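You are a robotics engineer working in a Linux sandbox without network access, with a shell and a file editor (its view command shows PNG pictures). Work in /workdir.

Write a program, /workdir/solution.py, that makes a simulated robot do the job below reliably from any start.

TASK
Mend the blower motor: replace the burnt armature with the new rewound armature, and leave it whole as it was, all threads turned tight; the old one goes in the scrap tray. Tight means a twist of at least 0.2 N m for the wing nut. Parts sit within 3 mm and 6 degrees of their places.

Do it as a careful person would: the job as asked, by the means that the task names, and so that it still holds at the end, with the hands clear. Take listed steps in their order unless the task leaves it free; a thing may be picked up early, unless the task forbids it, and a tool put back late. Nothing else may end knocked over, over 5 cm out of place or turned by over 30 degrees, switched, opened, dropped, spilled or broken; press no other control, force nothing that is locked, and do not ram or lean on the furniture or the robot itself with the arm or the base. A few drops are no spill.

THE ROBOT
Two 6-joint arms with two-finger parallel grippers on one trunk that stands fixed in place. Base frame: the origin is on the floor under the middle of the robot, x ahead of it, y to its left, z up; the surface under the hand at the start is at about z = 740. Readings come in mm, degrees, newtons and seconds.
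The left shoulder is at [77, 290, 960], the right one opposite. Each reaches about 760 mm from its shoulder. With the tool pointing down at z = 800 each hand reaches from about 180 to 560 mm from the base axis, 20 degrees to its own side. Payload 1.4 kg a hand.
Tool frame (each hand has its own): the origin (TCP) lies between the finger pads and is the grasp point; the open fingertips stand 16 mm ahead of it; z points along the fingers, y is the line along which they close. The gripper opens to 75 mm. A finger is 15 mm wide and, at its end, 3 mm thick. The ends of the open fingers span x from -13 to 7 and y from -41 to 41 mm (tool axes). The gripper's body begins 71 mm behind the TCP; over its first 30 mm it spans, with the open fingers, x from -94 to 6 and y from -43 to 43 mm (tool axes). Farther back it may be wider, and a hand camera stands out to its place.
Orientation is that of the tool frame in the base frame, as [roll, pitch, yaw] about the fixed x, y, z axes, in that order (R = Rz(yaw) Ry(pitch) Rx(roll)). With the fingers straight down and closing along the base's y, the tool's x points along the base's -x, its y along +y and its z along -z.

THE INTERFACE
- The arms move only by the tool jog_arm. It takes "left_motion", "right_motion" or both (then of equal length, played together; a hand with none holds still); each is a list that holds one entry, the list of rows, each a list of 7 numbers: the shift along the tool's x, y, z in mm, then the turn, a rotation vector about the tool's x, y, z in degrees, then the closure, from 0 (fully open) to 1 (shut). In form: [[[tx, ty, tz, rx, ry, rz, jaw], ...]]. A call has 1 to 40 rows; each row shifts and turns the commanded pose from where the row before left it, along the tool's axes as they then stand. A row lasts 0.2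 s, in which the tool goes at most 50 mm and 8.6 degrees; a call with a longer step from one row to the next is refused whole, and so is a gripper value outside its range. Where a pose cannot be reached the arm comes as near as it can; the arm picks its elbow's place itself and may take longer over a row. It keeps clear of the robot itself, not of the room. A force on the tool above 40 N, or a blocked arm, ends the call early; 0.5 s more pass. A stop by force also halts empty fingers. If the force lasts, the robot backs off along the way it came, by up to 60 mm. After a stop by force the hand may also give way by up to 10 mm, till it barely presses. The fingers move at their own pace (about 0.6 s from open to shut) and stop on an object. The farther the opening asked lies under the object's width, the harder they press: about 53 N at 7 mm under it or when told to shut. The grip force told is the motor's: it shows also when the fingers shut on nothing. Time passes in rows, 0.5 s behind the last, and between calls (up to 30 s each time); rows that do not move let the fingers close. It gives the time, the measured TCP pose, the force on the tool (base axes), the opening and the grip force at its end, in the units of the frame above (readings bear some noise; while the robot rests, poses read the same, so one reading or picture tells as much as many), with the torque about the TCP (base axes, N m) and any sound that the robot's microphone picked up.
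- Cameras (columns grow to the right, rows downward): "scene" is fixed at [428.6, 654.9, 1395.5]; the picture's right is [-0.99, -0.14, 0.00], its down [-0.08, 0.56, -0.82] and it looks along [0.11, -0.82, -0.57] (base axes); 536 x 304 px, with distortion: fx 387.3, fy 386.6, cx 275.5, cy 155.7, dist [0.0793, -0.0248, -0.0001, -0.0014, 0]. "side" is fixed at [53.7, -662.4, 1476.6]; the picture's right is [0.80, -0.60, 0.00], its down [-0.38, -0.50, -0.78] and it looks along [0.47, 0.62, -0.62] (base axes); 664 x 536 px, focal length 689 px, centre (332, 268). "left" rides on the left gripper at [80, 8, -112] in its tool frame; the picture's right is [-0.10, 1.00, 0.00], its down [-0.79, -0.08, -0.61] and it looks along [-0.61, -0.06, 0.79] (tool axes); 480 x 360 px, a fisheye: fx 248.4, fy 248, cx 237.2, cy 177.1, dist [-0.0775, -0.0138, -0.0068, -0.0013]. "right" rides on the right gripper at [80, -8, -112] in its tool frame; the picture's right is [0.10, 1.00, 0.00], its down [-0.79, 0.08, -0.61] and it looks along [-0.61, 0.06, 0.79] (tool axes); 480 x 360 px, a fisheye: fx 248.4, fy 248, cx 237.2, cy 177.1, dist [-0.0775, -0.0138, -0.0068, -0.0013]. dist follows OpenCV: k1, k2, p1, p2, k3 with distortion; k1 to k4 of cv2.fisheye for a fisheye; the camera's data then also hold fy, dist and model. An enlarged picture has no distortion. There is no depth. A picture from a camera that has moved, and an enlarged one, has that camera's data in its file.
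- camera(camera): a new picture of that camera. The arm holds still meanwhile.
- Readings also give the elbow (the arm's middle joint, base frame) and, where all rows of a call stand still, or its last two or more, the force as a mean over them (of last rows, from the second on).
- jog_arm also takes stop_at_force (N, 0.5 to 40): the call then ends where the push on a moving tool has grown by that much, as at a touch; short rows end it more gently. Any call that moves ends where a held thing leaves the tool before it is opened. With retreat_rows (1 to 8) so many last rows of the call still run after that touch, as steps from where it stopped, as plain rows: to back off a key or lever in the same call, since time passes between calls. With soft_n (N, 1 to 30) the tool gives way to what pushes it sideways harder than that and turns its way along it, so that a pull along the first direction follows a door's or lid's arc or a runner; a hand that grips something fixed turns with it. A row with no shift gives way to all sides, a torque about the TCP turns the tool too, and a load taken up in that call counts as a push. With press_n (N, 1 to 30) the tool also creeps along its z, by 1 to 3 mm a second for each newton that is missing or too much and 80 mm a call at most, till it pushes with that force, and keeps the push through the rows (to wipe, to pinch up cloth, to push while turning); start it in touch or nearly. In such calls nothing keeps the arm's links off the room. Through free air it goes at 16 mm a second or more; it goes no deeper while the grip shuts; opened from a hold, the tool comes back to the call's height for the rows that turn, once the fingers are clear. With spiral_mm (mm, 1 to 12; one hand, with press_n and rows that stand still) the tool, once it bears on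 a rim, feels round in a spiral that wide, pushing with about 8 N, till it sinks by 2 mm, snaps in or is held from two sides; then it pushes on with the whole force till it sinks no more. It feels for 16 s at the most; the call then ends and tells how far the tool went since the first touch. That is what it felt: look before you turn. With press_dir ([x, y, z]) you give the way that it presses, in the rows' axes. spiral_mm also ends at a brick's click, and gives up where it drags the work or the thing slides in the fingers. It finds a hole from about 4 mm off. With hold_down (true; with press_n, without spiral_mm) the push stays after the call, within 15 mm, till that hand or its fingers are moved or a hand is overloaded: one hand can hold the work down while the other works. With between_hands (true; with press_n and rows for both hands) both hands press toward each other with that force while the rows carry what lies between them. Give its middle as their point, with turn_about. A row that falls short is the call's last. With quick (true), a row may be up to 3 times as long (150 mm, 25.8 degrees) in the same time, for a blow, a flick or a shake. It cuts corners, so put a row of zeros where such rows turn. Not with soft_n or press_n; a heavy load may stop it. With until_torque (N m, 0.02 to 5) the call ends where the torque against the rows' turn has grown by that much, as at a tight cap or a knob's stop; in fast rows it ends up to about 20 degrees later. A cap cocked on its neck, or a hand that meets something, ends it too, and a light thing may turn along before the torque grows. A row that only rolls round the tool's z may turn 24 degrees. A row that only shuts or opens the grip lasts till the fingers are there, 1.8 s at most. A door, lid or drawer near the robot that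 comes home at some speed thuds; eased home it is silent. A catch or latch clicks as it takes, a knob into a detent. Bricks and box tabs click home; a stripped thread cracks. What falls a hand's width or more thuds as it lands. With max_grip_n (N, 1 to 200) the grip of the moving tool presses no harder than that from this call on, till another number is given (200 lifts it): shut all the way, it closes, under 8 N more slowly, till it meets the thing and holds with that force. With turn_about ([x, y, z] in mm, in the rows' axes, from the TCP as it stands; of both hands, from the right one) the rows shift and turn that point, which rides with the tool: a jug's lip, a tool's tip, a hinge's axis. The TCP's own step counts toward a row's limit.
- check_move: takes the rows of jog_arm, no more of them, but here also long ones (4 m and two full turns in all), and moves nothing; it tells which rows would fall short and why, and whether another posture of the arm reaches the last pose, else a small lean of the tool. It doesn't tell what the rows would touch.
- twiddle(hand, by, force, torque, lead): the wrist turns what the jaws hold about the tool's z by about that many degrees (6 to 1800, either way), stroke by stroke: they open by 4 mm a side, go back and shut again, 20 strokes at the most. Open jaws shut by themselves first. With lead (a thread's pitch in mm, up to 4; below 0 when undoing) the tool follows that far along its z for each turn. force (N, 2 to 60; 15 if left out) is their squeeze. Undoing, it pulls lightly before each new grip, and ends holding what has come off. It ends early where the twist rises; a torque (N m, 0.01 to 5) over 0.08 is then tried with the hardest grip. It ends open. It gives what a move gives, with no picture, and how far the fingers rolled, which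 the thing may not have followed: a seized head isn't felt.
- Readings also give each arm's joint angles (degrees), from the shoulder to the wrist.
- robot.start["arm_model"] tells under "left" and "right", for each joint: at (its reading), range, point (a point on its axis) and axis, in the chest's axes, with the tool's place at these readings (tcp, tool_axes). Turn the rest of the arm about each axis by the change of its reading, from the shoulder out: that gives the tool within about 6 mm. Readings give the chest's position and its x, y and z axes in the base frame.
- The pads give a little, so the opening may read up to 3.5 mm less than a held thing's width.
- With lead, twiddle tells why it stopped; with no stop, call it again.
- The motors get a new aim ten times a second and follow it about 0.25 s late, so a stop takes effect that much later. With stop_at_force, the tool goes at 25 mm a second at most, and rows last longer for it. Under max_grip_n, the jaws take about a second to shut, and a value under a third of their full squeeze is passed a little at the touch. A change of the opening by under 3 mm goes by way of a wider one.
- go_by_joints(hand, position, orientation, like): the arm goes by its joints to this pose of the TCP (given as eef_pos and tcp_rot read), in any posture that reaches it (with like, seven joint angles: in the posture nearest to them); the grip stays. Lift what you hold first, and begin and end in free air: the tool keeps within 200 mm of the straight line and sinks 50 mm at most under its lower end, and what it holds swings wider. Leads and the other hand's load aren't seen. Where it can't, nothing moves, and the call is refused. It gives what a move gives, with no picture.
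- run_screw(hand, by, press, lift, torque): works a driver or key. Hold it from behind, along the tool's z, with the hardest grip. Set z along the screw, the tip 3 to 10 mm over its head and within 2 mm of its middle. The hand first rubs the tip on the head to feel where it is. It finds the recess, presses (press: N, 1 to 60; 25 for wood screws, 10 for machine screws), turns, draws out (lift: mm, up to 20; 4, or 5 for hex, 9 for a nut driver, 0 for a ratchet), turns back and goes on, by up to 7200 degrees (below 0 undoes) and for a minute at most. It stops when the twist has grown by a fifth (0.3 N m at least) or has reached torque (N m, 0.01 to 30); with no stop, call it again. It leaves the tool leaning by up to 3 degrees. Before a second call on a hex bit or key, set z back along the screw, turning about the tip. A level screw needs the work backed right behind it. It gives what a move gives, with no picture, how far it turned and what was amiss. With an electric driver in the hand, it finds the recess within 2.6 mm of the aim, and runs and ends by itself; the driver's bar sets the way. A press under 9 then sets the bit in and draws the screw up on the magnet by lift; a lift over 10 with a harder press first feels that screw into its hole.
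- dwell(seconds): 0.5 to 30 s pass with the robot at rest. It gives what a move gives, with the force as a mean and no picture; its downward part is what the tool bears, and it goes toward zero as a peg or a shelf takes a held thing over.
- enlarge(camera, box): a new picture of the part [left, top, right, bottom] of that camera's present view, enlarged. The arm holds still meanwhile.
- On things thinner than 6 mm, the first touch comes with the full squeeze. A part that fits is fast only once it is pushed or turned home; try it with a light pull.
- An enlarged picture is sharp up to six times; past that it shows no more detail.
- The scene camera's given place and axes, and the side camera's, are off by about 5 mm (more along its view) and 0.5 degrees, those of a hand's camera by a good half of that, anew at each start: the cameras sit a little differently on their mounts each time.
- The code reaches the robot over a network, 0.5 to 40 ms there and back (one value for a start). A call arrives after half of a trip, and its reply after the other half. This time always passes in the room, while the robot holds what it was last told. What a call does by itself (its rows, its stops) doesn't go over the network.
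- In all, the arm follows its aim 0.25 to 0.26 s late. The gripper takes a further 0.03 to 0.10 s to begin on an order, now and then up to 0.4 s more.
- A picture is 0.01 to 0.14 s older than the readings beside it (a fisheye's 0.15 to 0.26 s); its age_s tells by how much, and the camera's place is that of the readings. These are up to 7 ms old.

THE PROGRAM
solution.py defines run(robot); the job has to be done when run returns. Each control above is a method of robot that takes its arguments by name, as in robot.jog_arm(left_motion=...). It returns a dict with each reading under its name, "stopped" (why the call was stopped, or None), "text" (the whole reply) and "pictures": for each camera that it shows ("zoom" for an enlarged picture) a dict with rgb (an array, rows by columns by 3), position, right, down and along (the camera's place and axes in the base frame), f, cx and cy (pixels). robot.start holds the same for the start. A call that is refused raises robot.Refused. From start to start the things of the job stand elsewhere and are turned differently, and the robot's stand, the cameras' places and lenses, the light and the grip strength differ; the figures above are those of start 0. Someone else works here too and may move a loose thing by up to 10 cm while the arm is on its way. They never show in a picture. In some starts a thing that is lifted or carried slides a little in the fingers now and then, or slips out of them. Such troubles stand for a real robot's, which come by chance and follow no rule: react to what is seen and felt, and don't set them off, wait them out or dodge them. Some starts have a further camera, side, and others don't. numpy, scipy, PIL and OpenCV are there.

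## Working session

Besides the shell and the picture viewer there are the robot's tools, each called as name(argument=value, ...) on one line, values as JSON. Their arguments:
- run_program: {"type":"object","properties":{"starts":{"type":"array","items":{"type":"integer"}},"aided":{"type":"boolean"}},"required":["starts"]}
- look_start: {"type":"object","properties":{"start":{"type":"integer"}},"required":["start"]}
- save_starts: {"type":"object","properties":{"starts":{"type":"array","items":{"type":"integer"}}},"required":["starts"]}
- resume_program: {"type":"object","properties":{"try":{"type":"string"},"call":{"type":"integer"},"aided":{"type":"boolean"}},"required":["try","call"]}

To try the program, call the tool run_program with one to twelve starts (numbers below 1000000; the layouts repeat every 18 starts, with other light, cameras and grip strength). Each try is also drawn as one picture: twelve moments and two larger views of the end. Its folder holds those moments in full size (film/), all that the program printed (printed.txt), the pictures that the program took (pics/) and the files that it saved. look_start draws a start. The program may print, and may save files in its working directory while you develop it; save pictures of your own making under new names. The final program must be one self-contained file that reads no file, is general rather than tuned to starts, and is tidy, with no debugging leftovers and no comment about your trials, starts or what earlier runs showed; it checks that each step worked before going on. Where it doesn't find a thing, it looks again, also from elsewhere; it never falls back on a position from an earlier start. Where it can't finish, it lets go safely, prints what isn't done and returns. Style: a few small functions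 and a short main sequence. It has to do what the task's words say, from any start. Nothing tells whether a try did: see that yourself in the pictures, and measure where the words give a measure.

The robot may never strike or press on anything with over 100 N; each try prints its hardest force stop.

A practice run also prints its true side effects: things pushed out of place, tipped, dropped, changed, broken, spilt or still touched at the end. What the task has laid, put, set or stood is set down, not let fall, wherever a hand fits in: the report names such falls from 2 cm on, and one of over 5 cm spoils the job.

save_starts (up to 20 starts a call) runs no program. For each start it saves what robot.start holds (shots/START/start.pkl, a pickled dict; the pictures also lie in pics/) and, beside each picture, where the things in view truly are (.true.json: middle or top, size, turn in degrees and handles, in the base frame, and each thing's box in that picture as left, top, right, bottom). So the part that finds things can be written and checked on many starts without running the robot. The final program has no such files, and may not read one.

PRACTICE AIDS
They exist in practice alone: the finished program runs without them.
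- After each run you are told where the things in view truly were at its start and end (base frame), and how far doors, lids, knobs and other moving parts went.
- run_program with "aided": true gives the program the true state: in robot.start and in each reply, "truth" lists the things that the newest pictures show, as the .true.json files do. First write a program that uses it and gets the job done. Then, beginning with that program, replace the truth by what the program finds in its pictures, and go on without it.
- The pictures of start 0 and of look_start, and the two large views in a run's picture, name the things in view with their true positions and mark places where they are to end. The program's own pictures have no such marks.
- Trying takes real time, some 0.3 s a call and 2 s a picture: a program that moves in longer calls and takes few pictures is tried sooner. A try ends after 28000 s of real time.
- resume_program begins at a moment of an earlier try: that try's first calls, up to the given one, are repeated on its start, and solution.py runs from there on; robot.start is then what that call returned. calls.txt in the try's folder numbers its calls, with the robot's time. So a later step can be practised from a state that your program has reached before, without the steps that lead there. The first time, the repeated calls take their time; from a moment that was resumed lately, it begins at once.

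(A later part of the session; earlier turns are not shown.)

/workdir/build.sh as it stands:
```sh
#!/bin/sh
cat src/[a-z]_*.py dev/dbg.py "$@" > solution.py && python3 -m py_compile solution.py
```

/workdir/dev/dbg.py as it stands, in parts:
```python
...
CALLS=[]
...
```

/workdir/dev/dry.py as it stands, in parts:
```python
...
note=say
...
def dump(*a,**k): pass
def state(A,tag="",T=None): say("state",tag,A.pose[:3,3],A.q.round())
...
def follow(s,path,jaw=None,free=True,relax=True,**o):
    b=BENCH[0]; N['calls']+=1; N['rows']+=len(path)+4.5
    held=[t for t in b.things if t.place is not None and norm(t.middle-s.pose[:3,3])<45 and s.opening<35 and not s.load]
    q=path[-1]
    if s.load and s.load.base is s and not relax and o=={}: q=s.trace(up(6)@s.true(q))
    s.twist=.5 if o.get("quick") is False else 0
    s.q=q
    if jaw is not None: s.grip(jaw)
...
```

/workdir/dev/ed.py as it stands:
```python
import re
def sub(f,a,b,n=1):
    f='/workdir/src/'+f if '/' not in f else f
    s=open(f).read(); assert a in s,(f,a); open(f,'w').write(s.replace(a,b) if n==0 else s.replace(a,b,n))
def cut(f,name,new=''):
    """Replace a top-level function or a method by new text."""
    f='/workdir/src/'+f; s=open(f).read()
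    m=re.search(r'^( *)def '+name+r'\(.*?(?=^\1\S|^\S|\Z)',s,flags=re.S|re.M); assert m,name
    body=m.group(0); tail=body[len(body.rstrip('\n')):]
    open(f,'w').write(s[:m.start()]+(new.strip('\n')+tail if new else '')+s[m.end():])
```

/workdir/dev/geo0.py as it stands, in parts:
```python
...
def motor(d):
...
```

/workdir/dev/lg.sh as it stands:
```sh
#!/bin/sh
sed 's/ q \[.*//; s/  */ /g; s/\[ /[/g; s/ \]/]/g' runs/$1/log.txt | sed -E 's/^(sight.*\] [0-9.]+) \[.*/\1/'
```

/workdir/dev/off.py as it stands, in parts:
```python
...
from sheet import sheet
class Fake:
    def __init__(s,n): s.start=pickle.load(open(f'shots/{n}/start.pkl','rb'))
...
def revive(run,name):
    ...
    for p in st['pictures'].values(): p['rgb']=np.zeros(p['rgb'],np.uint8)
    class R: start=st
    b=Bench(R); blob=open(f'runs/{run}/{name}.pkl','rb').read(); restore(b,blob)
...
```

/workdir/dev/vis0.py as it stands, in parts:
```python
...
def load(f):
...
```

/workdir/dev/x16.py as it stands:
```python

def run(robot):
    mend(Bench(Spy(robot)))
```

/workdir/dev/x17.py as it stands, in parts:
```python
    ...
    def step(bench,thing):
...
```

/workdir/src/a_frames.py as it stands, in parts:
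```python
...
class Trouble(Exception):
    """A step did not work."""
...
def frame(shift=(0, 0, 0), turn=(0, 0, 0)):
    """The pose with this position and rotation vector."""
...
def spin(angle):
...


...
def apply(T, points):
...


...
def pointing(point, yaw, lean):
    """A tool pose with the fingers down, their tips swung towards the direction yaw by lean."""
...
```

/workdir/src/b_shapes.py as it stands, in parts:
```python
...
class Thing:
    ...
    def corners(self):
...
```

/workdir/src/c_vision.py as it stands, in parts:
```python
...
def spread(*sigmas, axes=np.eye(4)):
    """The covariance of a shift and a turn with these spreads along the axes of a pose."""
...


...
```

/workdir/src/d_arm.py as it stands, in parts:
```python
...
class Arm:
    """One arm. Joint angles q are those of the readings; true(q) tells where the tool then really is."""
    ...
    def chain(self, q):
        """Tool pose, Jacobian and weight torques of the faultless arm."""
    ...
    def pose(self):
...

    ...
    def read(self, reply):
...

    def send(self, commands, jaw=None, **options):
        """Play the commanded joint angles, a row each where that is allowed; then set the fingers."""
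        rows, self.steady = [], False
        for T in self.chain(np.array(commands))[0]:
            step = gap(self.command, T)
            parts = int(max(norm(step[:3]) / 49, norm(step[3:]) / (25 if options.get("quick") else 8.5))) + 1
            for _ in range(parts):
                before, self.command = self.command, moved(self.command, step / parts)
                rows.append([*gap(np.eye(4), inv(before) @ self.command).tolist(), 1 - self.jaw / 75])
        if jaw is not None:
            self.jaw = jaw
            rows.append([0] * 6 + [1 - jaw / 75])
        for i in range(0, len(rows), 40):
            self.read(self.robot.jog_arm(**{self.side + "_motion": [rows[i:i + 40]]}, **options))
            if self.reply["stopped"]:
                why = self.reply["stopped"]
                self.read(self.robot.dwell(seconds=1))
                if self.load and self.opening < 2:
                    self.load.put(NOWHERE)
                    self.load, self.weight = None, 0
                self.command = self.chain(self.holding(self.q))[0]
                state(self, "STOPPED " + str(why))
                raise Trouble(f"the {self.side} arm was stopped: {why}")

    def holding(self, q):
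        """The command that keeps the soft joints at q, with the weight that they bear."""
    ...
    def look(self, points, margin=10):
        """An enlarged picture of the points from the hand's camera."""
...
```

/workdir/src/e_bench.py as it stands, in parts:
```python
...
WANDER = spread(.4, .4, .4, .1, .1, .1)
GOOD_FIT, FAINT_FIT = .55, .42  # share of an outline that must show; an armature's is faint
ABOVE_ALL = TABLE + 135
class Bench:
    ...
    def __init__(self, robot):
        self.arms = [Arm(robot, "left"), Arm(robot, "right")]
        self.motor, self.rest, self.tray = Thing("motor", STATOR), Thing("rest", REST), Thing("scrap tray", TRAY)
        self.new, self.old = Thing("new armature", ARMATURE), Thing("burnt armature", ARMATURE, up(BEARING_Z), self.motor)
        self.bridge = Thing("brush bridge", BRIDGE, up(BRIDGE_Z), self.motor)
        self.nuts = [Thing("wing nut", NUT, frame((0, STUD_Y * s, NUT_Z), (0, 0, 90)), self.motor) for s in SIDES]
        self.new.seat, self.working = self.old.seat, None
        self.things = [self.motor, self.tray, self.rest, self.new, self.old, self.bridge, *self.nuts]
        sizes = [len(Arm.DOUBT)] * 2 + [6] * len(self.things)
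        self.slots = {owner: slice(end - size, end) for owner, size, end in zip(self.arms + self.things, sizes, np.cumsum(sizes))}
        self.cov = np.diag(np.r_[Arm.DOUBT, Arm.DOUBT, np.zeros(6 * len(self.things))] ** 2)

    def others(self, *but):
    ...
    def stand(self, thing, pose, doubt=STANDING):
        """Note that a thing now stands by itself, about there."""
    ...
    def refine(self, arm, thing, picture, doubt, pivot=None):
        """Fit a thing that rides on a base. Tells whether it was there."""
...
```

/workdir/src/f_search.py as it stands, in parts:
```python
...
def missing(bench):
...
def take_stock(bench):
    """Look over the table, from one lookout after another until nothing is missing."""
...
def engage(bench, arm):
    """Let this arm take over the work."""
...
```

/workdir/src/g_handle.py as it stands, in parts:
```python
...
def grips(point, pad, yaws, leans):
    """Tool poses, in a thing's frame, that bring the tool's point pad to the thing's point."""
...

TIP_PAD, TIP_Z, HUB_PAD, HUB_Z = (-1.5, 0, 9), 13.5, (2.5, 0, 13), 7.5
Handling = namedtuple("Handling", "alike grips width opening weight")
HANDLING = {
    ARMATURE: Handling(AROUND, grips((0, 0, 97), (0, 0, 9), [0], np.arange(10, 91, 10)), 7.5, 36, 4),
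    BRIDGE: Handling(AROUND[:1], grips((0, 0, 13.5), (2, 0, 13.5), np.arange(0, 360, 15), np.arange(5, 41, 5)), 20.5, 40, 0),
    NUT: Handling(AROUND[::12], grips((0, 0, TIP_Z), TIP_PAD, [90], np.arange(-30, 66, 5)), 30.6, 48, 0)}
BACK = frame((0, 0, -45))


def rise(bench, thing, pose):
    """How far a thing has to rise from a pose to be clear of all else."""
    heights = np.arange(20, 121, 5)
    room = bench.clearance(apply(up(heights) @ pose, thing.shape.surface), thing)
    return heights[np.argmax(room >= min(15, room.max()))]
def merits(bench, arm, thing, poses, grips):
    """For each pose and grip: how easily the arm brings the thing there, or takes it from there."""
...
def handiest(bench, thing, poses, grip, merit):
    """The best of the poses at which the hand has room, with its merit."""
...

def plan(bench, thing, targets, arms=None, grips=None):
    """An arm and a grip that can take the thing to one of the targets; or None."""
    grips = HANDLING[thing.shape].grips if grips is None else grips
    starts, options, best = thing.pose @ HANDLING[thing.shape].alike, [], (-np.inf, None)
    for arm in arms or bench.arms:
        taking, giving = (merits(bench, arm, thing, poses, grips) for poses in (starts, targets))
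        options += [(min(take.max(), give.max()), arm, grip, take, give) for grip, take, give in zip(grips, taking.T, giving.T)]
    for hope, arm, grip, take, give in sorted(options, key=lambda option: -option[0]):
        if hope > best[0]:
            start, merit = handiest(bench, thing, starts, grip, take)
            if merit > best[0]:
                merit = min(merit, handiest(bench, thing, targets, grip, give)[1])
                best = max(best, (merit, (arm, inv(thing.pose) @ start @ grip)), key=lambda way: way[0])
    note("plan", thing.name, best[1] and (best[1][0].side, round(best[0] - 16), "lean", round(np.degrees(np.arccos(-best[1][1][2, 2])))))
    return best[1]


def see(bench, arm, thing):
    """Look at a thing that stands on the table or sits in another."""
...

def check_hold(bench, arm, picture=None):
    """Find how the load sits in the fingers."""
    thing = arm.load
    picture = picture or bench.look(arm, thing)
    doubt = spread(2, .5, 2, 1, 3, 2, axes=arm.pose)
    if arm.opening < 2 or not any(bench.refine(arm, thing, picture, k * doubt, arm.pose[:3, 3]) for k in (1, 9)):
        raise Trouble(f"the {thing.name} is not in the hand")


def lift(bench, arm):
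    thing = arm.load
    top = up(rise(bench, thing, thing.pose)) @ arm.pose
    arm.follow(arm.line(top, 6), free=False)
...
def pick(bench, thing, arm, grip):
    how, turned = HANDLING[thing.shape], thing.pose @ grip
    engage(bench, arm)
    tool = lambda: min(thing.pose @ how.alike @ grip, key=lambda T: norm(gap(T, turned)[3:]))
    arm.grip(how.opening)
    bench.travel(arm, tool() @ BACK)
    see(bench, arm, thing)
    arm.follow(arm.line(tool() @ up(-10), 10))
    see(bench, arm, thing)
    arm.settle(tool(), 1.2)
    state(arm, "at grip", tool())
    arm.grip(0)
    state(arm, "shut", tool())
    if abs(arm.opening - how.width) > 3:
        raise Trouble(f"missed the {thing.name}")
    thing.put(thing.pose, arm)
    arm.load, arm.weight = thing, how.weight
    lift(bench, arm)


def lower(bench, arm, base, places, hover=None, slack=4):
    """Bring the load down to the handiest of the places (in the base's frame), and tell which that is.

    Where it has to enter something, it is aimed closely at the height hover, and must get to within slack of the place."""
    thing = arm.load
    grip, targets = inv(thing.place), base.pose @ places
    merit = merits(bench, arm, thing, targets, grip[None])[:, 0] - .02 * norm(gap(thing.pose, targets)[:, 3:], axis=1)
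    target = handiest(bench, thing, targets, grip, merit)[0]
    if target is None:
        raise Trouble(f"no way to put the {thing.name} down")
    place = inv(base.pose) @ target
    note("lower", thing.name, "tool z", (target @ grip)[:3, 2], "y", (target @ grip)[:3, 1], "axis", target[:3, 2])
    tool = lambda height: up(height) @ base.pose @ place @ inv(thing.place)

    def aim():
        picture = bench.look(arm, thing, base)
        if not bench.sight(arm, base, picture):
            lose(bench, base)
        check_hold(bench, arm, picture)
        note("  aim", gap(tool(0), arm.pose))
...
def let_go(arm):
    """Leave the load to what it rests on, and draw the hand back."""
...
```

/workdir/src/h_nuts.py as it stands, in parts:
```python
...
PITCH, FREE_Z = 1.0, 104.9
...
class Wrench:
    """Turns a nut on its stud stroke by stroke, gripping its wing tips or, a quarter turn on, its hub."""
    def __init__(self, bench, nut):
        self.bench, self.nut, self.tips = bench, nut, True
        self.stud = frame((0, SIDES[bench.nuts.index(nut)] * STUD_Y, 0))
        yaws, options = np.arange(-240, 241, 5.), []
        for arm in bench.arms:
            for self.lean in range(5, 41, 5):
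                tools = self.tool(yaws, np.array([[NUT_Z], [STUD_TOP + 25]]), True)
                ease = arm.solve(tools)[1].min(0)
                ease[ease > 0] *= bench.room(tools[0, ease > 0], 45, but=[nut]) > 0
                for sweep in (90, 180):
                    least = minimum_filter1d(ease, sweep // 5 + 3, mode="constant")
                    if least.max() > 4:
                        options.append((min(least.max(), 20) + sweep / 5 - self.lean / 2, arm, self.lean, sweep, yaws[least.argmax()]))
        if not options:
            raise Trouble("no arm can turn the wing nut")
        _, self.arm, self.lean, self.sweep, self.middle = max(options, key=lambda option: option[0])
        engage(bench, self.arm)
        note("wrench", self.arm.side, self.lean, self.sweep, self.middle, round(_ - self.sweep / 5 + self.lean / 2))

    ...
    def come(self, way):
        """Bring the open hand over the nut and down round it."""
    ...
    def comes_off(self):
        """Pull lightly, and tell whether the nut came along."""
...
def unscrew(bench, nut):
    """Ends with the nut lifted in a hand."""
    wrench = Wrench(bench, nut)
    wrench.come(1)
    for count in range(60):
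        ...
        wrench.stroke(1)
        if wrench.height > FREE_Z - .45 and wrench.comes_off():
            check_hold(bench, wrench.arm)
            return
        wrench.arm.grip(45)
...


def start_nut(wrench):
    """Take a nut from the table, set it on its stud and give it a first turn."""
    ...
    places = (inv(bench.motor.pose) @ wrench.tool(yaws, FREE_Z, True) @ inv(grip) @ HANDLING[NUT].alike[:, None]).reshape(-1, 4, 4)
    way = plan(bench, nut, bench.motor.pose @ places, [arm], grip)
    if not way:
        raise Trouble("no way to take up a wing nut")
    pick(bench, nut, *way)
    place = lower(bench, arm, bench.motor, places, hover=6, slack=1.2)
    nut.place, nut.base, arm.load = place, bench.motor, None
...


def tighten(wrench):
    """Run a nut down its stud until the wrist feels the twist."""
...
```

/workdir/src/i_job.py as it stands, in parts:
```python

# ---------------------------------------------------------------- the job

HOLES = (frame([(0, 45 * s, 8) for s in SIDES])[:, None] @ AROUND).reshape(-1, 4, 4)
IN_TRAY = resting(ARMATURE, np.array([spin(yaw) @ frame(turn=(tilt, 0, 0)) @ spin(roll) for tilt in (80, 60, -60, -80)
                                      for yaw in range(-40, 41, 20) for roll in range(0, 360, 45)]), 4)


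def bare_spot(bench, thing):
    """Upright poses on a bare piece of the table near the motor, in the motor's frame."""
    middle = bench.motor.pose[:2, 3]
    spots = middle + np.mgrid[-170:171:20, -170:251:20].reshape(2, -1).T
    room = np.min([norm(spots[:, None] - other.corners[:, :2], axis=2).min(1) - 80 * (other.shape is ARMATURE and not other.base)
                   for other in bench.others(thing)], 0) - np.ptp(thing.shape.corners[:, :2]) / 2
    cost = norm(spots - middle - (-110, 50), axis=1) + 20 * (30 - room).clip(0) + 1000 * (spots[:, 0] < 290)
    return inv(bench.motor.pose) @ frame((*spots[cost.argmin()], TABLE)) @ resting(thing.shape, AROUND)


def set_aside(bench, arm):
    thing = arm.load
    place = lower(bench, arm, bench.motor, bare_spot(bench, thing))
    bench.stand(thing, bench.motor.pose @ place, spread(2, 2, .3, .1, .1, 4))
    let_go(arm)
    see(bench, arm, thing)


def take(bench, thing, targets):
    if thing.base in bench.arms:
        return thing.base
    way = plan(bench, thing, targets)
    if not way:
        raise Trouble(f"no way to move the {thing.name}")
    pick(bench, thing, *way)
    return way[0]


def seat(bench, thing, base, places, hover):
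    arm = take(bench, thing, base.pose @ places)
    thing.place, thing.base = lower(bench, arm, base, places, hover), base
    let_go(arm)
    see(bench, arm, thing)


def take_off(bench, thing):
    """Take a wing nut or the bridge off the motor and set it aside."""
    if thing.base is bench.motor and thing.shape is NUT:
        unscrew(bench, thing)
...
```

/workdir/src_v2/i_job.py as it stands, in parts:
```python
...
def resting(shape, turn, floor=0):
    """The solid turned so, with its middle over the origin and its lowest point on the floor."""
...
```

```bash
cd /workdir; export PYTHONPATH=$PYTHONPATH:dev; rm -rf src_v3; cp -r src src_v3; cat > /tmp/e.py <<'E'
from ed import *
sub('d_arm.py','''            if self.reply["stopped"]:
                why = self.reply["stopped"]
                self.read(self.robot.dwell(seconds=1))
                if self.load and self.opening < 2:
                    self.load.put(NOWHERE)
                    self.load, self.weight = None, 0
                self.command = self.chain(self.holding(self.q))[0]
                state(self, "STOPPED " + str(why))
                raise Trouble(f"the {self.side} arm was stopped: {why}")
''','''            stopped = self.reply["stopped"]
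            if stopped:
                self.read(self.robot.dwell(seconds=1))
            dropped = self.load if self.opening < 2 else None
            if dropped:
                dropped.put(NOWHERE)
                self.load, self.weight = None, 0
            if stopped:
                self.command = self.chain(self.holding(self.q))[0]
                state(self, "STOPPED " + str(stopped))
            if stopped or dropped:
                raise Trouble(f"the {dropped.name} slipped out" if dropped else f"the {self.side} arm {stopped}")
''')
sub('g_handle.py','TIP_PAD, TIP_Z, HUB_PAD, HUB_Z = (-1.5, 0, 9), 13.5','TIP_PAD, TIP_Z, HUB_PAD, HUB_Z = (-1, 0, 7), 13.5')
sub('g_handle.py','grips((0, 0, 13.5), (2, 0, 13.5), np.arange(0, 360, 15), np.arange(5, 41, 5)), 20.5, 40, 0)','grips((0, 0, 4), (0, 0, 5), [90, 270], np.arange(-20, 41, 5)), 29.5, 48, 0)')
cut('g_handle.py','check_hold','''
def check_hold(bench, arm, picture=None):
    """Find how the load sits in the fingers, where it may have slid or swung."""
    thing, place = arm.load, arm.load.place
    picture = picture or bench.look(arm, thing, margin=20)
    for swing, doubt in ((0, 1), (0, 9), (30, 9), (-30, 9), (60, 9), (-60, 9)):
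        thing.place = frame(turn=(0, swing, 0)) @ place
        if bench.refine(arm, thing, picture, doubt * spread(3, .5, 3, 1, 3, 2, axes=arm.pose), arm.pose[:3, 3]):
            return
    thing.place = place
    raise Trouble(f"cannot see how the {thing.name} sits in the hand")
''')
sub('g_handle.py','''    thing = arm.load
    grip, targets =''','''    engage(bench, arm)
    thing = arm.load
    grip, targets =''')
sub('h_nuts.py','if wrench.height > FREE_Z - .45 and wrench.comes_off():','if wrench.tips and wrench.height > FREE_Z - .45 and wrench.comes_off():')
sub('h_nuts.py','''    way = plan(bench, nut, bench.motor.pose @ places, [arm], grip)
    if not way:
        raise Trouble("no way to take up a wing nut")
    pick(bench, nut, *way)
''','''    take(bench, nut, bench.motor.pose @ places, [arm], grip)
''')
open('src/g_handle.py','a').write('''

def bare_spot(bench, thing):
    """Poses, in the motor's frame, on a bare piece of the table near it. An armature lies with its top ahead."""
    lying, middle = thing.shape is ARMATURE, bench.motor.pose[:2, 3]
    spots = np.insert(middle + np.mgrid[-170:171:20, -290:251:20].reshape(2, -1).T, 2, TABLE, axis=1)
    room = np.min([norm(spots[:, None, :2] - other.corners[:, :2], axis=2).min(1) - 80 * (other.shape is ARMATURE and not other.base)
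                   for other in bench.others(thing)], 0) - np.ptp(thing.shape.corners, axis=0).max() / 2
    room = np.minimum(room, 10 + bench.room(up(36) @ pointing(spots, 0, 5), 48, but=[thing]))
    cost = norm(spots[:, :2] - middle - (-110, -200 if lying else 80), axis=1) + 20 * (30 - room).clip(0) + 1000 * (spots[:, 0] < 290)
    return inv(bench.motor.pose) @ frame(spots[cost.argmin()]) @ resting(thing.shape, LYING if lying else AROUND)


def set_aside(bench, thing):
    """Put a thing down on a bare piece of the table."""
    if thing.base not in bench.arms:
        way = plan(bench, thing, bench.motor.pose @ bare_spot(bench, thing))
        if not way:
            raise Trouble(f"no hand can take the {thing.name}")
        pick(bench, thing, *way)
    arm = thing.base
    take_stock(bench)
    place = lower(bench, arm, bench.motor, bare_spot(bench, thing))
    bench.stand(thing, bench.motor.pose @ place, spread(2, 2, .3, .1, .1, 4))
    let_go(arm)
    see(bench, arm, thing)


def take(bench, thing, targets, arms=None, grips=None):
    """Get a thing into a hand that can bring it to one of the targets, if need be by way of a better place."""
    for _ in range(3):
        if thing.base not in bench.arms and (way := plan(bench, thing, targets, arms, grips)):
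            pick(bench, thing, *way)
        if thing.base in (arms or bench.arms) and handiest_target(bench, thing.base, targets) is not None:
            return thing.base
        set_aside(bench, thing)
    raise Trouble(f"no way to move the {thing.name}")
''')
sub('g_handle.py','''    grip, targets = inv(thing.place), base.pose @ places
    merit = merits(bench, arm, thing, targets, grip[None])[:, 0] - .02 * norm(gap(thing.pose, targets)[:, 3:], axis=1)
    target = handiest(bench, thing, targets, grip, merit)[0]
''','''    target = handiest_target(bench, arm, base.pose @ places)
''')
sub('g_handle.py','''(target @ grip)[:3, 2], "y", (target @ grip)[:3, 1]''','''(target @ inv(thing.place))[:3, 2], "y", (target @ inv(thing.place))[:3, 1]''')
sub('g_handle.py','''def plan(''','''def handiest_target(bench, arm, targets):
    """The best of the targets for the load as it is held; or None."""
    thing, grip = arm.load, inv(arm.load.place)
    merit = merits(bench, arm, thing, targets, grip[None])[:, 0] - .02 * norm(gap(thing.pose, targets)[:, 3:], axis=1)
    return handiest(bench, thing, targets, grip, merit)[0]


def plan(''')
sub('g_handle.py','''BACK = frame((0, 0, -45))
''','''BACK = frame((0, 0, -45))


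def lying(headings, tilts):
    """Turns that tilt an armature's top towards these headings, with any roll."""
    return np.vstack([spin(yaw) @ frame(turn=(0, tilt, 0)) @ AROUND[::3] for yaw in headings for tilt in tilts])
''')
sub('g_handle.py','lying, middle = thing.shape is ARMATURE,','laid, middle = thing.shape is ARMATURE,')
sub('g_handle.py','-200 if lying else 80','-200 if laid else 80')
sub('g_handle.py','LYING if lying else AROUND','lying((-20, 0, 20), (75, 90)) if laid else AROUND')
open('src/i_job.py','w').write('''

# ---------------------------------------------------------------- the job

IN_TRAY = resting(ARMATURE, lying(range(50, 131, 20), (80, 60, -60, -80)), 4)


def take_off(bench, thing):
    """Take a wing nut or the bridge off the motor and set it aside."""
    if thing.base is bench.motor and thing.shape is NUT:
        unscrew(bench, thing)
    if thing.base:
        set_aside(bench, thing)


def scrap(bench, old):
    """Lay the burnt armature in the tray, and see that it lies there."""
    tray = bench.tray
    while old.base or (abs(apply(inv(tray.pose), old.middle[None])) > (45, 70, 35)).any():
        arm = take(bench, old, tray.pose @ IN_TRAY)
        lower(bench, arm, tray, IN_TRAY)
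        old.put(NOWHERE)
        let_go(arm)
        take_stock(bench)
    old.put(old.pose, tray)


def put_in(bench, thing):
    """Seat the new armature or the bridge in the motor."""
    places = thing.seat @ HANDLING[thing.shape].alike
    arm = take(bench, thing, bench.motor.pose @ places)
    thing.place, thing.base = lower(bench, arm, bench.motor, places, hover=37), bench.motor
    let_go(arm)
    see(bench, arm, thing)
    if norm(gap(thing.seat, thing.place)[:3]) > 2.5 or thing.place[2, 2] < np.cos(np.radians(5)):
        raise Trouble(f"the {thing.name} is not home")


def screw_on(bench, nut):
    wrench = Wrench(bench, nut)
    if nut.base is bench.motor:
        wrench.come(-1)
    else:
        start_nut(wrench)
    tighten(wrench)


def persist(bench, step, thing):
    """Try a step several times, after a mishap with a fresh look over the table. Tells whether it worked."""
    for attempt in range(6):
        try:
            if attempt or missing(bench):
                for arm in bench.arms:
                    if not arm.load:
                        arm.grip(min(arm.opening + 25, 75))
                take_stock(bench)
            step(bench, thing)
            return True
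        except (Trouble, bench.Refused, np.linalg.LinAlgError) as trouble:
            print(f"Trouble: {trouble}.")
            note("TROUBLE", len(CALLS), trouble)
            dump(bench, f"trouble{len(CALLS)}.pkl")
    return False


def mend(bench, first=0):
    steps = [("take off the first wing nut", take_off, bench.nuts[0]),
             ("take off the second wing nut", take_off, bench.nuts[1]),
             ("take off the bridge", take_off, bench.bridge),
             ("put the burnt armature in the scrap tray", scrap, bench.old),
             ("put in the new armature", put_in, bench.new),
             ("put the bridge back", put_in, bench.bridge),
             ("tighten the first wing nut", screw_on, bench.nuts[0]),
             ("tighten the second wing nut", screw_on, bench.nuts[1])][first:]
    while steps and persist(bench, *steps[0][1:]):
        steps.pop(0)
        dump(bench, f"step{8 - len(steps)}.pkl")
    print("Not done: " + "; ".join(name for name, *_ in steps) + "." if steps else "The motor is mended.")
    for arm in bench.arms:
        if arm.load:
            persist(bench, set_aside, arm.load)
        persist(bench, park, arm)
''')
sub('e_bench.py','''        self.arms = [Arm(robot, "left"), Arm(robot, "right")]
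''','''        self.arms, self.Refused = [Arm(robot, "left"), Arm(robot, "right")], robot.Refused
''')
E
python3 /tmp/e.py; sed -i 's/^class Fake:/class Fake:\n    class Refused(Exception): pass/; s/    class R: start=st$/    class R: start=st; Refused=Fake.Refused/' dev/off.py; ./build.sh dev/x16.py; (V=plan,wrench,TROUBLE timeout 560 python3 dev/dry.py dev/x16.py 0 1 2 3 4 5 6 7 8 > /tmp/d1.txt 2>&1 &  V=plan,wrench,TROUBLE timeout 560 python3 dev/dry.py dev/x16.py 9 10 11 12 13 14 15 16 17 > /tmp/d2.txt 2>&1; wait); cat /tmp/d1.txt /tmp/d2.txt | sed "s/^ *//; s/plan //; s/wrench /w/; s/'lean', //; s/['(),]//g; s/ armature//; s/brush //; s/wing //; s/left/L/; s/right/R/" | tr '\n' '|' | sed 's/ s|/\n/g'
```

```text
0|wL 30 90 -30.0 20|wL 10 180 -25.0 9|bridge L 19 30|burnt R 21 40|new L 21 40|bridge L 19 30|wL 30 90 -30.0 20|nut L 23 30|wL 10 180 -25.0 9|nut L 18 10|Trouble: a nut jams before it is down.|TROUBLE 0 a nut jams before it is down|wL 10 180 -25.0 9|The motor is mended.|{pics: 106 calls: 398 rows: 3385.5} 24
1|wL 20 90 -15.0 18|wL 10 180 -5.0 4|bridge L 4 20|burnt L 18 20|new L 24 20|bridge L 4 20|wL 20 90 -15.0 18|nut L 24 20|wL 10 180 -5.0 4|nut L 9 10|Trouble: a nut jams before it is down.|TROUBLE 0 a nut jams before it is down|wL 10 180 -5.0 4|Trouble: a nut jams before it is down.|TROUBLE 0 a nut jams before it is down|wL 10 180 -5.0 4|The motor is mended.|{pics: 98 calls: 407 rows: 3474.0} 25
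2|wL 30 90 -30.0 20|wL 10 180 -25.0 9|bridge L 19 30|burnt R 21 40|new L 23 30|bridge L 19 30|wL 30 90 -30.0 20|nut L 23 30|wL 10 180 -25.0 9|nut L 18 10|Trouble: a nut jams before it is down.|TROUBLE 0 a nut jams before it is down|wL 10 180 -25.0 9|The motor is mended.|{pics: 106 calls: 396 rows: 3375.5} 23
3|wL 5 180 -25.0 20|wL 5 180 -10.0 20|bridge L 21 15|burnt R 19 50|new L 23 30|bridge L 21 15|wL 5 180 -25.0 20|nut L 18 5|Trouble: a nut jams before it is down.|TROUBLE 0 a nut jams before it is down|wL 5 180 -25.0 20|wL 5 180 -10.0 20|nut L 23 5|Trouble: a nut jams before it is down.|TROUBLE 0 a nut jams before it is down|wL 5 180 -10.0 20|The motor is mended.|{pics: 108 calls: 321 rows: 3046.5} 22
4|wL 30 90 -30.0 20|wL 10 180 -25.0 9|bridge L 19 30|burnt R 21 40|new L 21 40|bridge L 19 30|wL 30 90 -30.0 20|nut L 23 30|wL 10 180 -25.0 9|nut L 18 10|Trouble: a nut jams before it is down.|TROUBLE 0 a nut jams before it is down|wL 10 180 -25.0 9|The motor is mended.|{pics: 106 calls: 398 rows: 3385.5} 25
5|wL 10 180 -20.0 10|wL 5 180 -10.0 17|bridge L 19 20|burnt L 18 20|new L 24 20|bridge L 19 20|wL 10 180 -20.0 10|nut L 19 10|Trouble: a nut jams before it is down.|TROUBLE 0 a nut jams before it is down|wL 10 180 -20.0 10|wL 5 180 -10.0 17|nut L 14 5|Trouble: a nut jams before it is down.|TROUBLE 0 a nut jams before it is down|wL 5 180 -10.0 17|The motor is mended.|{pics: 93 calls: 318 rows: 3000.5} 25
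6|wL 10 180 -20.0 10|wL 5 180 -10.0 17|bridge L 18 20|burnt L 18 20|new L 23 30|bridge L 18 20|wL 10 180 -20.0 10|nut L 19 10|Trouble: a nut jams before it is down.|TROUBLE 0 a nut jams before it is down|wL 10 180 -20.0 10|wL 5 180 -10.0 17|nut L 14 5|Trouble: a nut jams before it is down.|TROUBLE 0 a nut jams before it is down|wL 5 180 -10.0 17|The motor is mended.|{pics: 93 calls: 319 rows: 3057.0} 24
7|wL 20 90 -25.0 20|wL 5 180 -25.0 14|bridge L 19 30|burnt R 19 50|new R 19 50|bridge L 19 30|wL 20 90 -25.0 20|nut L 24 20|wL 5 180 -25.0 14|nut L 11 5|The motor is mended.|{pics: 98 calls: 388 rows: 3342.0} 23
8|wL 5 180 -10.0 17|wL 5 180 0.0 18|bridge L 13 10|burnt L 19 50|new L 21 40|bridge L 13 10|wL 5 180 -10.0 17|nut L 15 5|Trouble: a nut jams before it is down.|TROUBLE 0 a nut jams before it is down|wL 5 180 -10.0 17|wL 5 180 0.0 18|nut L 16 5|Trouble: a nut jams before it is down.|TROUBLE 0 a nut jams before it is down|wL 5 180 0.0 18|Trouble: a nut jams before it is down.|TROUBLE 0 a nut jams before it is down|wL 5 180 0.0 18|The motor is mended.|{pics: 100 calls: 331 rows: 3144.5} 23
9|wL 20 90 -25.0 20|wL 5 180 -25.0 14|bridge L 19 30|burnt R 19 50|new L 20 40|bridge L 19 30|wL 20 90 -25.0 20|nut L 24 20|wL 5 180 -25.0 14|nut L 11 5|The motor is mended.|{pics: 99 calls: 386 rows: 3304.0} 21
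10|wL 5 180 -25.0 15|wL 5 180 -5.0 18|bridge L 16 20|burnt L 18 10|new L 24 20|bridge L 16 20|wL 5 180 -25.0 15|nut L 12 5|wL 5 180 -5.0 18|nut L 16 5|Trouble: a nut jams before it is down.|TROUBLE 0 a nut jams before it is down|wL 5 180 -5.0 18|Trouble: a nut jams before it is down.|TROUBLE 0 a nut jams before it is down|wL 5 180 -5.0 18|The motor is mended.|{pics: 92 calls: 319 rows: 3047.0} 23
11|wL 5 180 -10.0 20|wL 5 180 0.0 20|bridge L 20 10|burnt L 21 40|new L 21 40|bridge L 20 10|wL 5 180 -10.0 20|nut L 23 5|Trouble: a nut jams before it is down.|TROUBLE 0 a nut jams before it is down|wL 5 180 -10.0 20|wL 5 180 0.0 20|nut L 24 5|Trouble: a nut jams before it is down.|TROUBLE 0 a nut jams before it is down|wL 5 180 0.0 20|Trouble: a nut jams before it is down.|TROUBLE 0 a nut jams before it is down|wL 5 180 0.0 20|The motor is mended.|{pics: 100 calls: 329 rows: 3084.5} 23
12|wL 5 180 -25.0 15|wL 5 180 -5.0 18|bridge L 16 20|burnt L 18 10|new L 23 30|bridge L 16 20|wL 5 180 -25.0 15|nut L 12 5|wL 5 180 -5.0 18|nut L 16 5|Trouble: a nut jams before it is down.|TROUBLE 0 a nut jams before it is down|wL 5 180 -5.0 18|Trouble: a nut jams before it is down.|TROUBLE 0 a nut jams before it is down|wL 5 180 -5.0 18|The motor is mended.|{pics: 92 calls: 318 rows: 3037.5} 28
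13|wL 5 180 -25.0 15|wL 5 180 -5.0 18|bridge L 16 20|burnt L 18 10|new L 24 20|bridge L 16 20|wL 5 180 -25.0 15|nut L 12 5|wL 5 180 -5.0 18|nut L 16 5|The motor is mended.|{pics: 78 calls: 299 rows: 2926.0} 25
14|wL 20 90 -25.0 20|wL 5 180 -25.0 14|bridge L 19 30|burnt R 19 50|new L 24 20|bridge L 19 30|wL 20 90 -25.0 20|nut L 24 20|wL 5 180 -25.0 14|nut L 11 5|The motor is mended.|{pics: 99 calls: 387 rows: 3315.5} 25
15|wL 5 180 -25.0 20|wL 5 180 -10.0 20|bridge L 21 15|burnt R 19 50|new L 25 10|bridge L 21 15|wL 5 180 -25.0 20|nut L 18 5|wL 5 180 -10.0 20|nut L 23 5|Trouble: a nut jams before it is down.|TROUBLE 0 a nut jams before it is down|wL 5 180 -10.0 20|The motor is mended.|{pics: 100 calls: 309 rows: 2987.0} 21
16|wL 5 180 -10.0 20|wL 5 180 0.0 20|bridge L 20 10|burnt L 21 40|new L 25 10|bridge L 20 10|wL 5 180 -10.0 20|nut L 23 5|Trouble: a nut jams before it is down.|TROUBLE 0 a nut jams before it is down|wL 5 180 -10.0 20|wL 5 180 0.0 20|nut L 24 5|Trouble: a nut jams before it is down.|TROUBLE 0 a nut jams before it is down|wL 5 180 0.0 20|Trouble: a nut jams before it is down.|TROUBLE 0 a nut jams before it is down|wL 5 180 0.0 20|The motor is mended.|{pics: 100 calls: 330 rows: 3114.0} 25
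17|wL 10 180 -20.0 10|wL 5 180 -10.0 17|bridge L 18 20|burnt L 18 20|new L 21 40|bridge L 18 20|wL 10 180 -20.0 10|nut L 19 10|Trouble: a nut jams before it is down.|TROUBLE 0 a nut jams before it is down|wL 10 180 -20.0 10|Trouble: a nut jams before it is down.|TROUBLE 0 a nut jams before it is down|wL 10 180 -20.0 10|wL 5 180 -10.0 17|nut L 14 5|Trouble: a nut jams before it is down.|TROUBLE 0 a nut jams before it is down|wL 5 180 -10.0 17|The motor is mended.|{pics: 101 calls: 331 rows: 3138.5} 24
```

```bash
cd /workdir; export PYTHONPATH=$PYTHONPATH:dev; python3 - <<'E'
from ed import *
sub('g_handle.py','= (-1, 0, 7), 13.5','= (0, 0, 8), 13.5')
sub('h_nuts.py','min(least.max(), 20) + sweep / 5','min(least.max(), 12) + sweep / 5')
sub('dev/dry.py','s.twist=.5 if o.get("quick") is False else 0','s.twist=.5 if o.get("quick") is False and min(b.nuts,key=lambda n:norm(n.middle-s.pose[:3,3])).place[2,3]<NUT_Z+.05 else 0')
E
./build.sh dev/x16.py; V=wrench,TROUBLE timeout 560 python3 dev/dry.py dev/x16.py 0 1
```

```text
0
    wrench left 25 90 -30.0 12
    wrench left 10 180 -25.0 9
    wrench left 25 90 -30.0 12
    wrench left 10 180 -25.0 9
The motor is mended.
    {'pics': 99, 'calls': 431, 'rows': 3669.5} 18 s
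1
    wrench left 20 90 -15.0 12
    wrench left 10 180 -5.0 4
    wrench left 20 90 -15.0 12
    wrench left 10 180 -5.0 4
The motor is mended.
    {'pics': 84, 'calls': 433, 'rows': 3701.0} 20 s
```

run_program(starts=[54,55,57,48,64,51])

```text
start 54: the program ran to its end; ended at 1444 s after 858 calls; force stops 0; side effects: none; picture: runs/038_start54/film.png
truly, at the start (base frame, mm): rewound armature middle [634.0, 115.0, 796.0], turned 174.0 degrees; brush bridge middle [497.0, 70.0, 831.0], turned -90.0 degrees; wing nut middle [497.0, 116.0, 848.0], turned -90.0 degrees; wing nut middle [497.0, 24.0, 848.0], turned -90.0 degrees; burnt armature middle [497.0, 70.0, 806.0], turned -90.0 degrees; scrap top [515.0, -350.0, 744.0], turned -90.0 degrees; scrap tray middle [515.0, -350.0, 755.0], turned -90.0 degrees
truly, at the end (base frame, mm): rewound armature middle [497.0, 70.0, 806.0], turned 180.0 degrees; brush bridge middle [496.0, 70.0, 831.0], turned -90.0 degrees; wing nut middle [497.0, 116.0, 848.0], turned -140.0 degrees; wing nut middle [497.0, 24.0, 848.0], turned -149.0 degrees; burnt armature middle [523.0, -332.0, 767.0], turned -20.0 degrees; scrap top [515.0, -350.0, 744.0], turned -90.0 degrees; scrap tray middle [515.0, -350.0, 755.0], turned -90.0 degrees
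The motor is mended.

start 55: the program ran to its end; ended at 939 s after 587 calls; force stops 0; side effects: none; picture: runs/038_start55/film.png
truly, at the start (base frame, mm): rewound armature middle [447.0, 308.0, 796.0], turned -38.0 degrees; brush bridge middle [547.0, 220.0, 831.0], turned -90.0 degrees; wing nut middle [547.0, 266.0, 848.0], turned -90.0 degrees; wing nut middle [547.0, 174.0, 848.0], turned -90.0 degrees; burnt armature middle [547.0, 220.0, 806.0], turned -90.0 degrees; scrap top [565.0, -200.0, 744.0], turned -90.0 degrees; scrap tray middle [565.0, -200.0, 755.0], turned -90.0 degrees
truly, at the end (base frame, mm): rewound armature middle [447.0, 308.0, 796.0], turned -38.0 degrees; brush bridge middle [542.0, 457.0, 753.0], turned 79.0 degrees; wing nut middle [431.0, 457.0, 749.0], turned -94.0 degrees; wing nut middle [372.0, 180.0, 749.0], turned -93.0 degrees; burnt armature middle [547.0, 220.0, 806.0], turned -90.0 degrees; scrap top [565.0, -200.0, 744.0], turned -90.0 degrees; scrap tray middle [565.0, -200.0, 755.0], turned -90.0 degrees
Trouble: the motor is not where it was.
Trouble: the motor is not where it was.
Trouble: the motor is not where it was.
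Trouble: the motor is not where it was.
Trouble: the motor is not where it was.
Trouble: the motor is not where it was.
Not done: take off the bridge; put the burnt armature in the scrap tray; put in the new armature; put the bridge back; tighten the first wing nut; tighten the second wing nut.
Trouble: the brush bridge slipped out.
Trouble: no hand can take the brush bridge.
Trouble: no hand can take the brush bridge.
Trouble: no hand can take the brush bridge.
Trouble: no hand can take the brush bridge.
Trouble: no hand can take the brush bridge.

start 57: the program ran to its end; ended at 1374 s after 820 calls; force stops 0; side effects: none; picture: runs/038_start57/film.png
truly, at the start (base frame, mm): rewound armature middle [549.0, 120.0, 796.0], turned 142.0 degrees; brush bridge middle [447.0, 170.0, 831.0], turned -90.0 degrees; wing nut middle [447.0, 216.0, 848.0], turned -90.0 degrees; wing nut middle [447.0, 124.0, 848.0], turned -90.0 degrees; burnt armature middle [447.0, 170.0, 806.0], turned -90.0 degrees; scrap top [465.0, -250.0, 744.0], turned -90.0 degrees; scrap tray middle [465.0, -250.0, 755.0], turned -90.0 degrees
truly, at the end (base frame, mm): rewound armature middle [447.0, 170.0, 806.0], turned 136.0 degrees; brush bridge middle [447.0, 171.0, 831.0], turned -90.0 degrees; wing nut middle [447.0, 216.0, 848.0], turned -147.0 degrees; wing nut middle [447.0, 124.0, 848.0], turned -145.0 degrees; burnt armature middle [470.0, -264.0, 767.0], turned -138.0 degrees; scrap top [465.0, -250.0, 744.0], turned -90.0 degrees; scrap tray middle [465.0, -250.0, 755.0], turned -90.0 degrees
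Trouble: the brush bridge is not where it was.
Trouble: cannot find the brush bridge.
Trouble: the brush bridge is not where it was.
The motor is mended.

start 48: the program ran to its end; ended at 1097 s after 560 calls; force stops 0; side effects: none; picture: runs/038_start48/film.png
truly, at the start (base frame, mm): rewound armature middle [602.0, 147.0, 796.0], turned 112.0 degrees; brush bridge middle [497.0, 220.0, 831.0], turned -90.0 degrees; wing nut middle [497.0, 266.0, 848.0], turned -90.0 degrees; wing nut middle [497.0, 174.0, 848.0], turned -90.0 degrees; burnt armature middle [497.0, 220.0, 806.0], turned -90.0 degrees; scrap top [515.0, -200.0, 744.0], turned -90.0 degrees; scrap tray middle [515.0, -200.0, 755.0], turned -90.0 degrees
truly, at the end (base frame, mm): rewound armature middle [497.0, 220.0, 806.0], turned 105.0 degrees; brush bridge middle [497.0, 219.0, 831.0], turned -90.0 degrees; wing nut middle [497.0, 266.0, 848.0], turned -144.0 degrees; wing nut middle [497.0, 174.0, 848.0], turned -119.0 degrees; burnt armature middle [514.0, -189.0, 767.0], turned 18.0 degrees; scrap top [515.0, -200.0, 744.0], turned -90.0 degrees; scrap tray middle [515.0, -200.0, 755.0], turned -90.0 degrees
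Trouble: the left arm stopped in row 37 (left hand): the arm was blocked; the commanded pose is now the measured one.
The motor is mended.

start 64: the program ran to its end; ended at 1162 s after 606 calls; force stops 0; side effects: none; picture: runs/038_start64/film.png
truly, at the start (base frame, mm): rewound armature middle [425.0, 126.0, 796.0], turned -35.0 degrees; brush bridge middle [497.0, 220.0, 831.0], turned -90.0 degrees; wing nut middle [497.0, 266.0, 848.0], turned -90.0 degrees; wing nut middle [497.0, 174.0, 848.0], turned -90.0 degrees; burnt armature middle [497.0, 220.0, 806.0], turned -90.0 degrees; scrap top [515.0, -200.0, 744.0], turned -90.0 degrees; scrap tray middle [515.0, -200.0, 755.0], turned -90.0 degrees
truly, at the end (base frame, mm): rewound armature middle [497.0, 220.0, 806.0], turned -36.0 degrees; brush bridge middle [497.0, 220.0, 831.0], turned -90.0 degrees; wing nut middle [497.0, 266.0, 848.0], turned -143.0 degrees; wing nut middle [497.0, 174.0, 848.0], turned -134.0 degrees; burnt armature middle [537.0, -185.0, 767.0], turned -17.0 degrees; scrap top [515.0, -200.0, 744.0], turned -90.0 degrees; scrap tray middle [515.0, -200.0, 755.0], turned -90.0 degrees
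Trouble: the left arm stopped in row 36 (left hand): the arm was blocked; the commanded pose is now the measured one.
The motor is mended.

start 51: the program ran to its end; ended at 1178 s after 623 calls; force stops 0; side effects: none; picture: runs/038_start51/film.png
truly, at the start (base frame, mm): rewound armature middle [269.0, 179.0, 796.0], turned 8.0 degrees; brush bridge middle [447.0, 170.0, 831.0], turned -90.0 degrees; wing nut middle [447.0, 216.0, 848.0], turned -90.0 degrees; wing nut middle [447.0, 124.0, 848.0], turned -90.0 degrees; burnt armature middle [447.0, 170.0, 806.0], turned -90.0 degrees; scrap top [465.0, -250.0, 744.0], turned -90.0 degrees; scrap tray middle [465.0, -250.0, 755.0], turned -90.0 degrees
truly, at the end (base frame, mm): rewound armature middle [447.0, 170.0, 806.0], turned 10.0 degrees; brush bridge middle [447.0, 169.0, 831.0], turned -90.0 degrees; wing nut middle [447.0, 216.0, 848.0], turned -136.0 degrees; wing nut middle [447.0, 124.0, 848.0], turned -132.0 degrees; burnt armature middle [472.0, -276.0, 767.0], turned -147.0 degrees; scrap top [465.0, -250.0, 744.0], turned -90.0 degrees; scrap tray middle [465.0, -250.0, 755.0], turned -90.0 degrees
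The motor is mended.
```

```bash
cd /workdir; sh dev/lg.sh 038_start55 | grep -v "!!.*stops so far: [0-9]*'\]$" | sed -n '/plan brush/,$p' | cut -c1-200 | head -100
```

```text
plan brush bridge ('left', 4, 'lean', 20)
travel left [551.48 266.57 882.17] level 926 spare 2.0 [25. 18.47]
sight motor [0.24 -3.85 -0.19 -0.1 0.37 0.19] 0.93
refine brush bridge [-0.68 -0.2 -0.24 0.45 -0.73 0.13] 0.97 place [-0.69 -0.16 90.76 0.41 -0.75 0.13]
sight motor [0.03 0.2 0.39 0.03 0. -0.01] 0.93
refine brush bridge [-0.06 0.05 0.2 -1.03 0.16 -0.13] 0.93 place [-0.75 -0.11 90.96 -0.61 -0.53 0.]
#330 553s at grip at [552.54 250.43 840.09] [1.16 -0.14 0.21 -0.01 -0.28 -0.11] F [0.3, 0.4, 0.2] M [-0.01, 0.02, 0.01] o 47.5 0.1
#331 554s shut at [552.54 250.34 840.09] [1.16 -0.24 0.21 -0.01 -0.28 -0.11] F [0.4, -0.1, 0.1] M [0.02, 0.0, 0.01] o 28.6 51.5
#332 559s lifted at [552.04 250.8 899.12] [-0.5 0.46 -5.96 -0.03 0.72 0.1] F [0.6, 0.0, -1.6] M [-0.03, 0.02, 0.0] o 28.6 51.0
refine brush bridge [1.12 0.83 -2.87 0.64 0.19 -0.07] 0.94 place [-3.55 0.05 11.22 -116.05 116.31 -21.62]
travel left [380. 90. 990.] level 917 spare 2.0 [11.99 25.]
sight motor [0.23 1.03 0.03 0.11 0.08 -0.11] 0.85
sight scrap tray [-0.17 0.11 -0.38 0.09 -0.01 0.] 0.79
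sight new armature [-0.14 0.81 -0.75 0.02 0.07 -0.22] 0.72
sight wing nut [0.2 0.48 -0.07 0.03 0.01 -0.07] 0.83
lower brush bridge tool z [-0.01 0.35 -0.94] y [1. -0. -0.01] axis [0. 0. 1.]
travel left [542.04 497.86 787.75] level 916 spare 2.0 [25. 20.]
sight motor [0.39 -0.49 1.9 0.09 -0.47 0.18] 0
TROUBLE 348 the motor is not where it was
DUMP trouble348.pkl 348
travel left [380. 90. 990.] level 917 spare 2.0 [21.75 25.]
sight motor [0.46 -0.96 -0. -0.18 0.09 0.2] 0.84
sight scrap tray [-0.05 -0.39 -0.13 -0.05 -0.07 0.05] 0.77
sight new armature [0.66 0.32 -0.46 -0.01 -0. 0.18] 0.7
sight wing nut [0.22 0.43 -0.11 -0. 0.02 -0.02] 0.84
travel left [380. 90. 990.] level 988 spare 5.0 [25. 25.]
sight motor [0.09 0.21 0.07 0.02 -0. -0.06] 0.84
sight scrap tray [0.01 -0.24 -0.18 -0.02 -0.03 0.03] 0.78
sight new armature [0.39 0.53 -0.47 0.03 0.03 0.04] 0.73
sight wing nut [0.14 0.11 0.05 -0. 0.03 -0.] 0.83
lower brush bridge tool z [-0.01 0.35 -0.94] y [1. -0. -0.01] axis [-0. -0. 1.]
travel left [541.93 497.67 787.75] level 917 spare 2.0 [25. 20.]
sight motor [0.44 -0.52 1.98 0.1 -0.49 0.17] 0
TROUBLE 372 the motor is not where it was
DUMP trouble372.pkl 372
travel left [380. 90. 990.] level 917 spare 2.0 [17.39 25.]
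sight motor [-0.13 -0.3 0.32 -0.04 -0.04 -0.02] 0.82
sight scrap tray [-0.13 -0.37 -0.07 -0.02 -0. 0.01] 0.78
sight new armature [1.23 0.42 -0.48 0.01 0.05 0.2] 0.69
sight wing nut [0.01 0.15 -0.08 -0.01 0.02 -0.05] 0.82
travel left [380. 90. 990.] level 989 spare 5.0 [25. 25.]
sight motor [-0.24 -0.39 0.21 0.02 -0.03 -0.13] 0.85
sight scrap tray [0.01 -0.24 -0.13 -0.01 -0.01 -0.01] 0.78
sight new armature [0.36 0.42 -0.45 0.02 0.05 0.] 0.68
sight wing nut [0.07 0.13 -0.05 -0.01 0.02 -0.03] 0.85
lower brush bridge tool z [-0.01 0.35 -0.94] y [1. -0. -0.01] axis [-0. 0. 1.]
travel left [541.93 497.48 787.75] level 917 spare 2.0 [25. 20.]
sight motor [0.43 -0.52 1.98 0.1 -0.49 0.17] 0
TROUBLE 396 the motor is not where it was
DUMP trouble396.pkl 396
travel left [380. 90. 990.] level 917 spare 5.0 [25. 25.]
sight motor [-0.08 -0.32 -0.33 -0.04 -0. 0.16] 0.83
sight scrap tray [-0. -0.42 0. -0.05 0. 0.1] 0.79
sight new armature [0.03 0.44 -0.3 0.04 0.06 -0.01] 0.71
sight wing nut [0.17 0.19 -0.08 -0.01 0.04 -0.02] 0.83
travel left [380. 90. 990.] level 987 spare 5.0 [25. 25.]
sight motor [0.23 0.13 0.37 -0. -0.02 0.01] 0.83
sight scrap tray [-0.17 0.04 -0.1 -0.02 -0.02 0.01] 0.76
sight new armature [1.03 0.39 -0.35 0.01 0.03 0.18] 0.72
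sight wing nut [0.1 0.16 -0.08 -0.01 -0. -0.01] 0.84
lower brush bridge tool z [-0.01 0.35 -0.94] y [1. -0. -0.01] axis [-0. 0. 1.]
travel left [541.82 497.78 787.75] level 917 spare 2.0 [25. 20.]
sight motor [0.44 -0.52 1.98 0.1 -0.49 0.17] 0
TROUBLE 420 the motor is not where it was
DUMP trouble420.pkl 420
travel left [380. 90. 990.] level 917 spare 2.9 [22.95 25.]
sight motor [-0.34 -0.17 0.51 -0.07 -0.07 -0.16] 0.82
sight scrap tray [-0.1 -0.55 -0.24 0.03 -0.01 -0.04] 0.79
sight new armature [0.28 0.35 -0.24 0.03 0.06 -0.01] 0.72
sight wing nut [0.1 0.05 -0.08 -0.01 0.01 0.02] 0.88
travel left [380. 90. 990.] level 987 spare 5.0 [25. 25.]
sight motor [-0.07 0.31 0.25 -0.07 0.03 0.04] 0.83
sight scrap tray [-0.01 -0.11 -0.17 0.02 0. 0.03] 0.78
sight new armature [0.59 0.37 -0.53 0.03 0.08 0.05] 0.75
sight wing nut [0.28 0.14 0.01 0. -0.01 0.04] 0.85
lower brush bridge tool z [-0.01 0.35 -0.94] y [1. -0. -0.01] axis [0. -0. 1.]
travel left [541.66 497.59 787.75] level 917 spare 2.0 [25. 20.]
sight motor [0.44 -0.52 1.98 0.1 -0.49 0.17] 0
TROUBLE 444 the motor is not where it was
DUMP trouble444.pkl 444
travel left [380. 90. 990.] level 917 spare 2.6 [22.6 25.]
sight motor [-0.03 -0.43 0.21 -0.06 0.03 0.01] 0.87
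sight scrap tray [-0.38 -0.35 -0.05 -0.03 -0.01 -0.02] 0.77
sight new armature [0.41 0.32 -0.22 -0.01 -0. 0.08] 0.68
sight wing nut [0.07 0.19 -0.09 -0.01 0.01 -0.] 0.84
travel left [380. 90. 990.] level 987 spare 5.0 [25. 25.]
sight motor [0.26 0.08 0.1 -0.04 0.02 0.03] 0.85
sight scrap tray [0.12 -0.24 -0.12 0. -0. 0.05] 0.77
sight new armature [0.55 0.28 -0.32 -0. 0.05 0.07] 0.72
sight wing nut [0.1 0.15 -0.09 -0.01 0.01 -0.] 0.88
lower brush bridge tool z [-0.01 0.35 -0.94] y [1. -0. -0.01] axis [-0. 0. 1.]
travel left [541.78 497.56 787.75] level 917 spare 2.0 [25. 20.]
sight motor [0.44 -0.52 1.98 0.1 -0.49 0.17] 0
TROUBLE 468 the motor is not where it was
DUMP trouble468.pkl 468
travel left [380. 90. 990.] level 917 spare 2.1 [22.12 25.]
sight motor [-0.19 -0.12 0.45 0.02 -0.05 -0.09] 0.84
sight scrap tray [-0.25 -0.42 -0.19 -0.01 -0.02 -0.02] 0.77
sight new armature [0.91 0.32 -0.27 0.01 0.01 0.12] 0.65
sight wing nut [0.14 0.23 -0.08 -0.01 0.03 -0.03] 0.83
```

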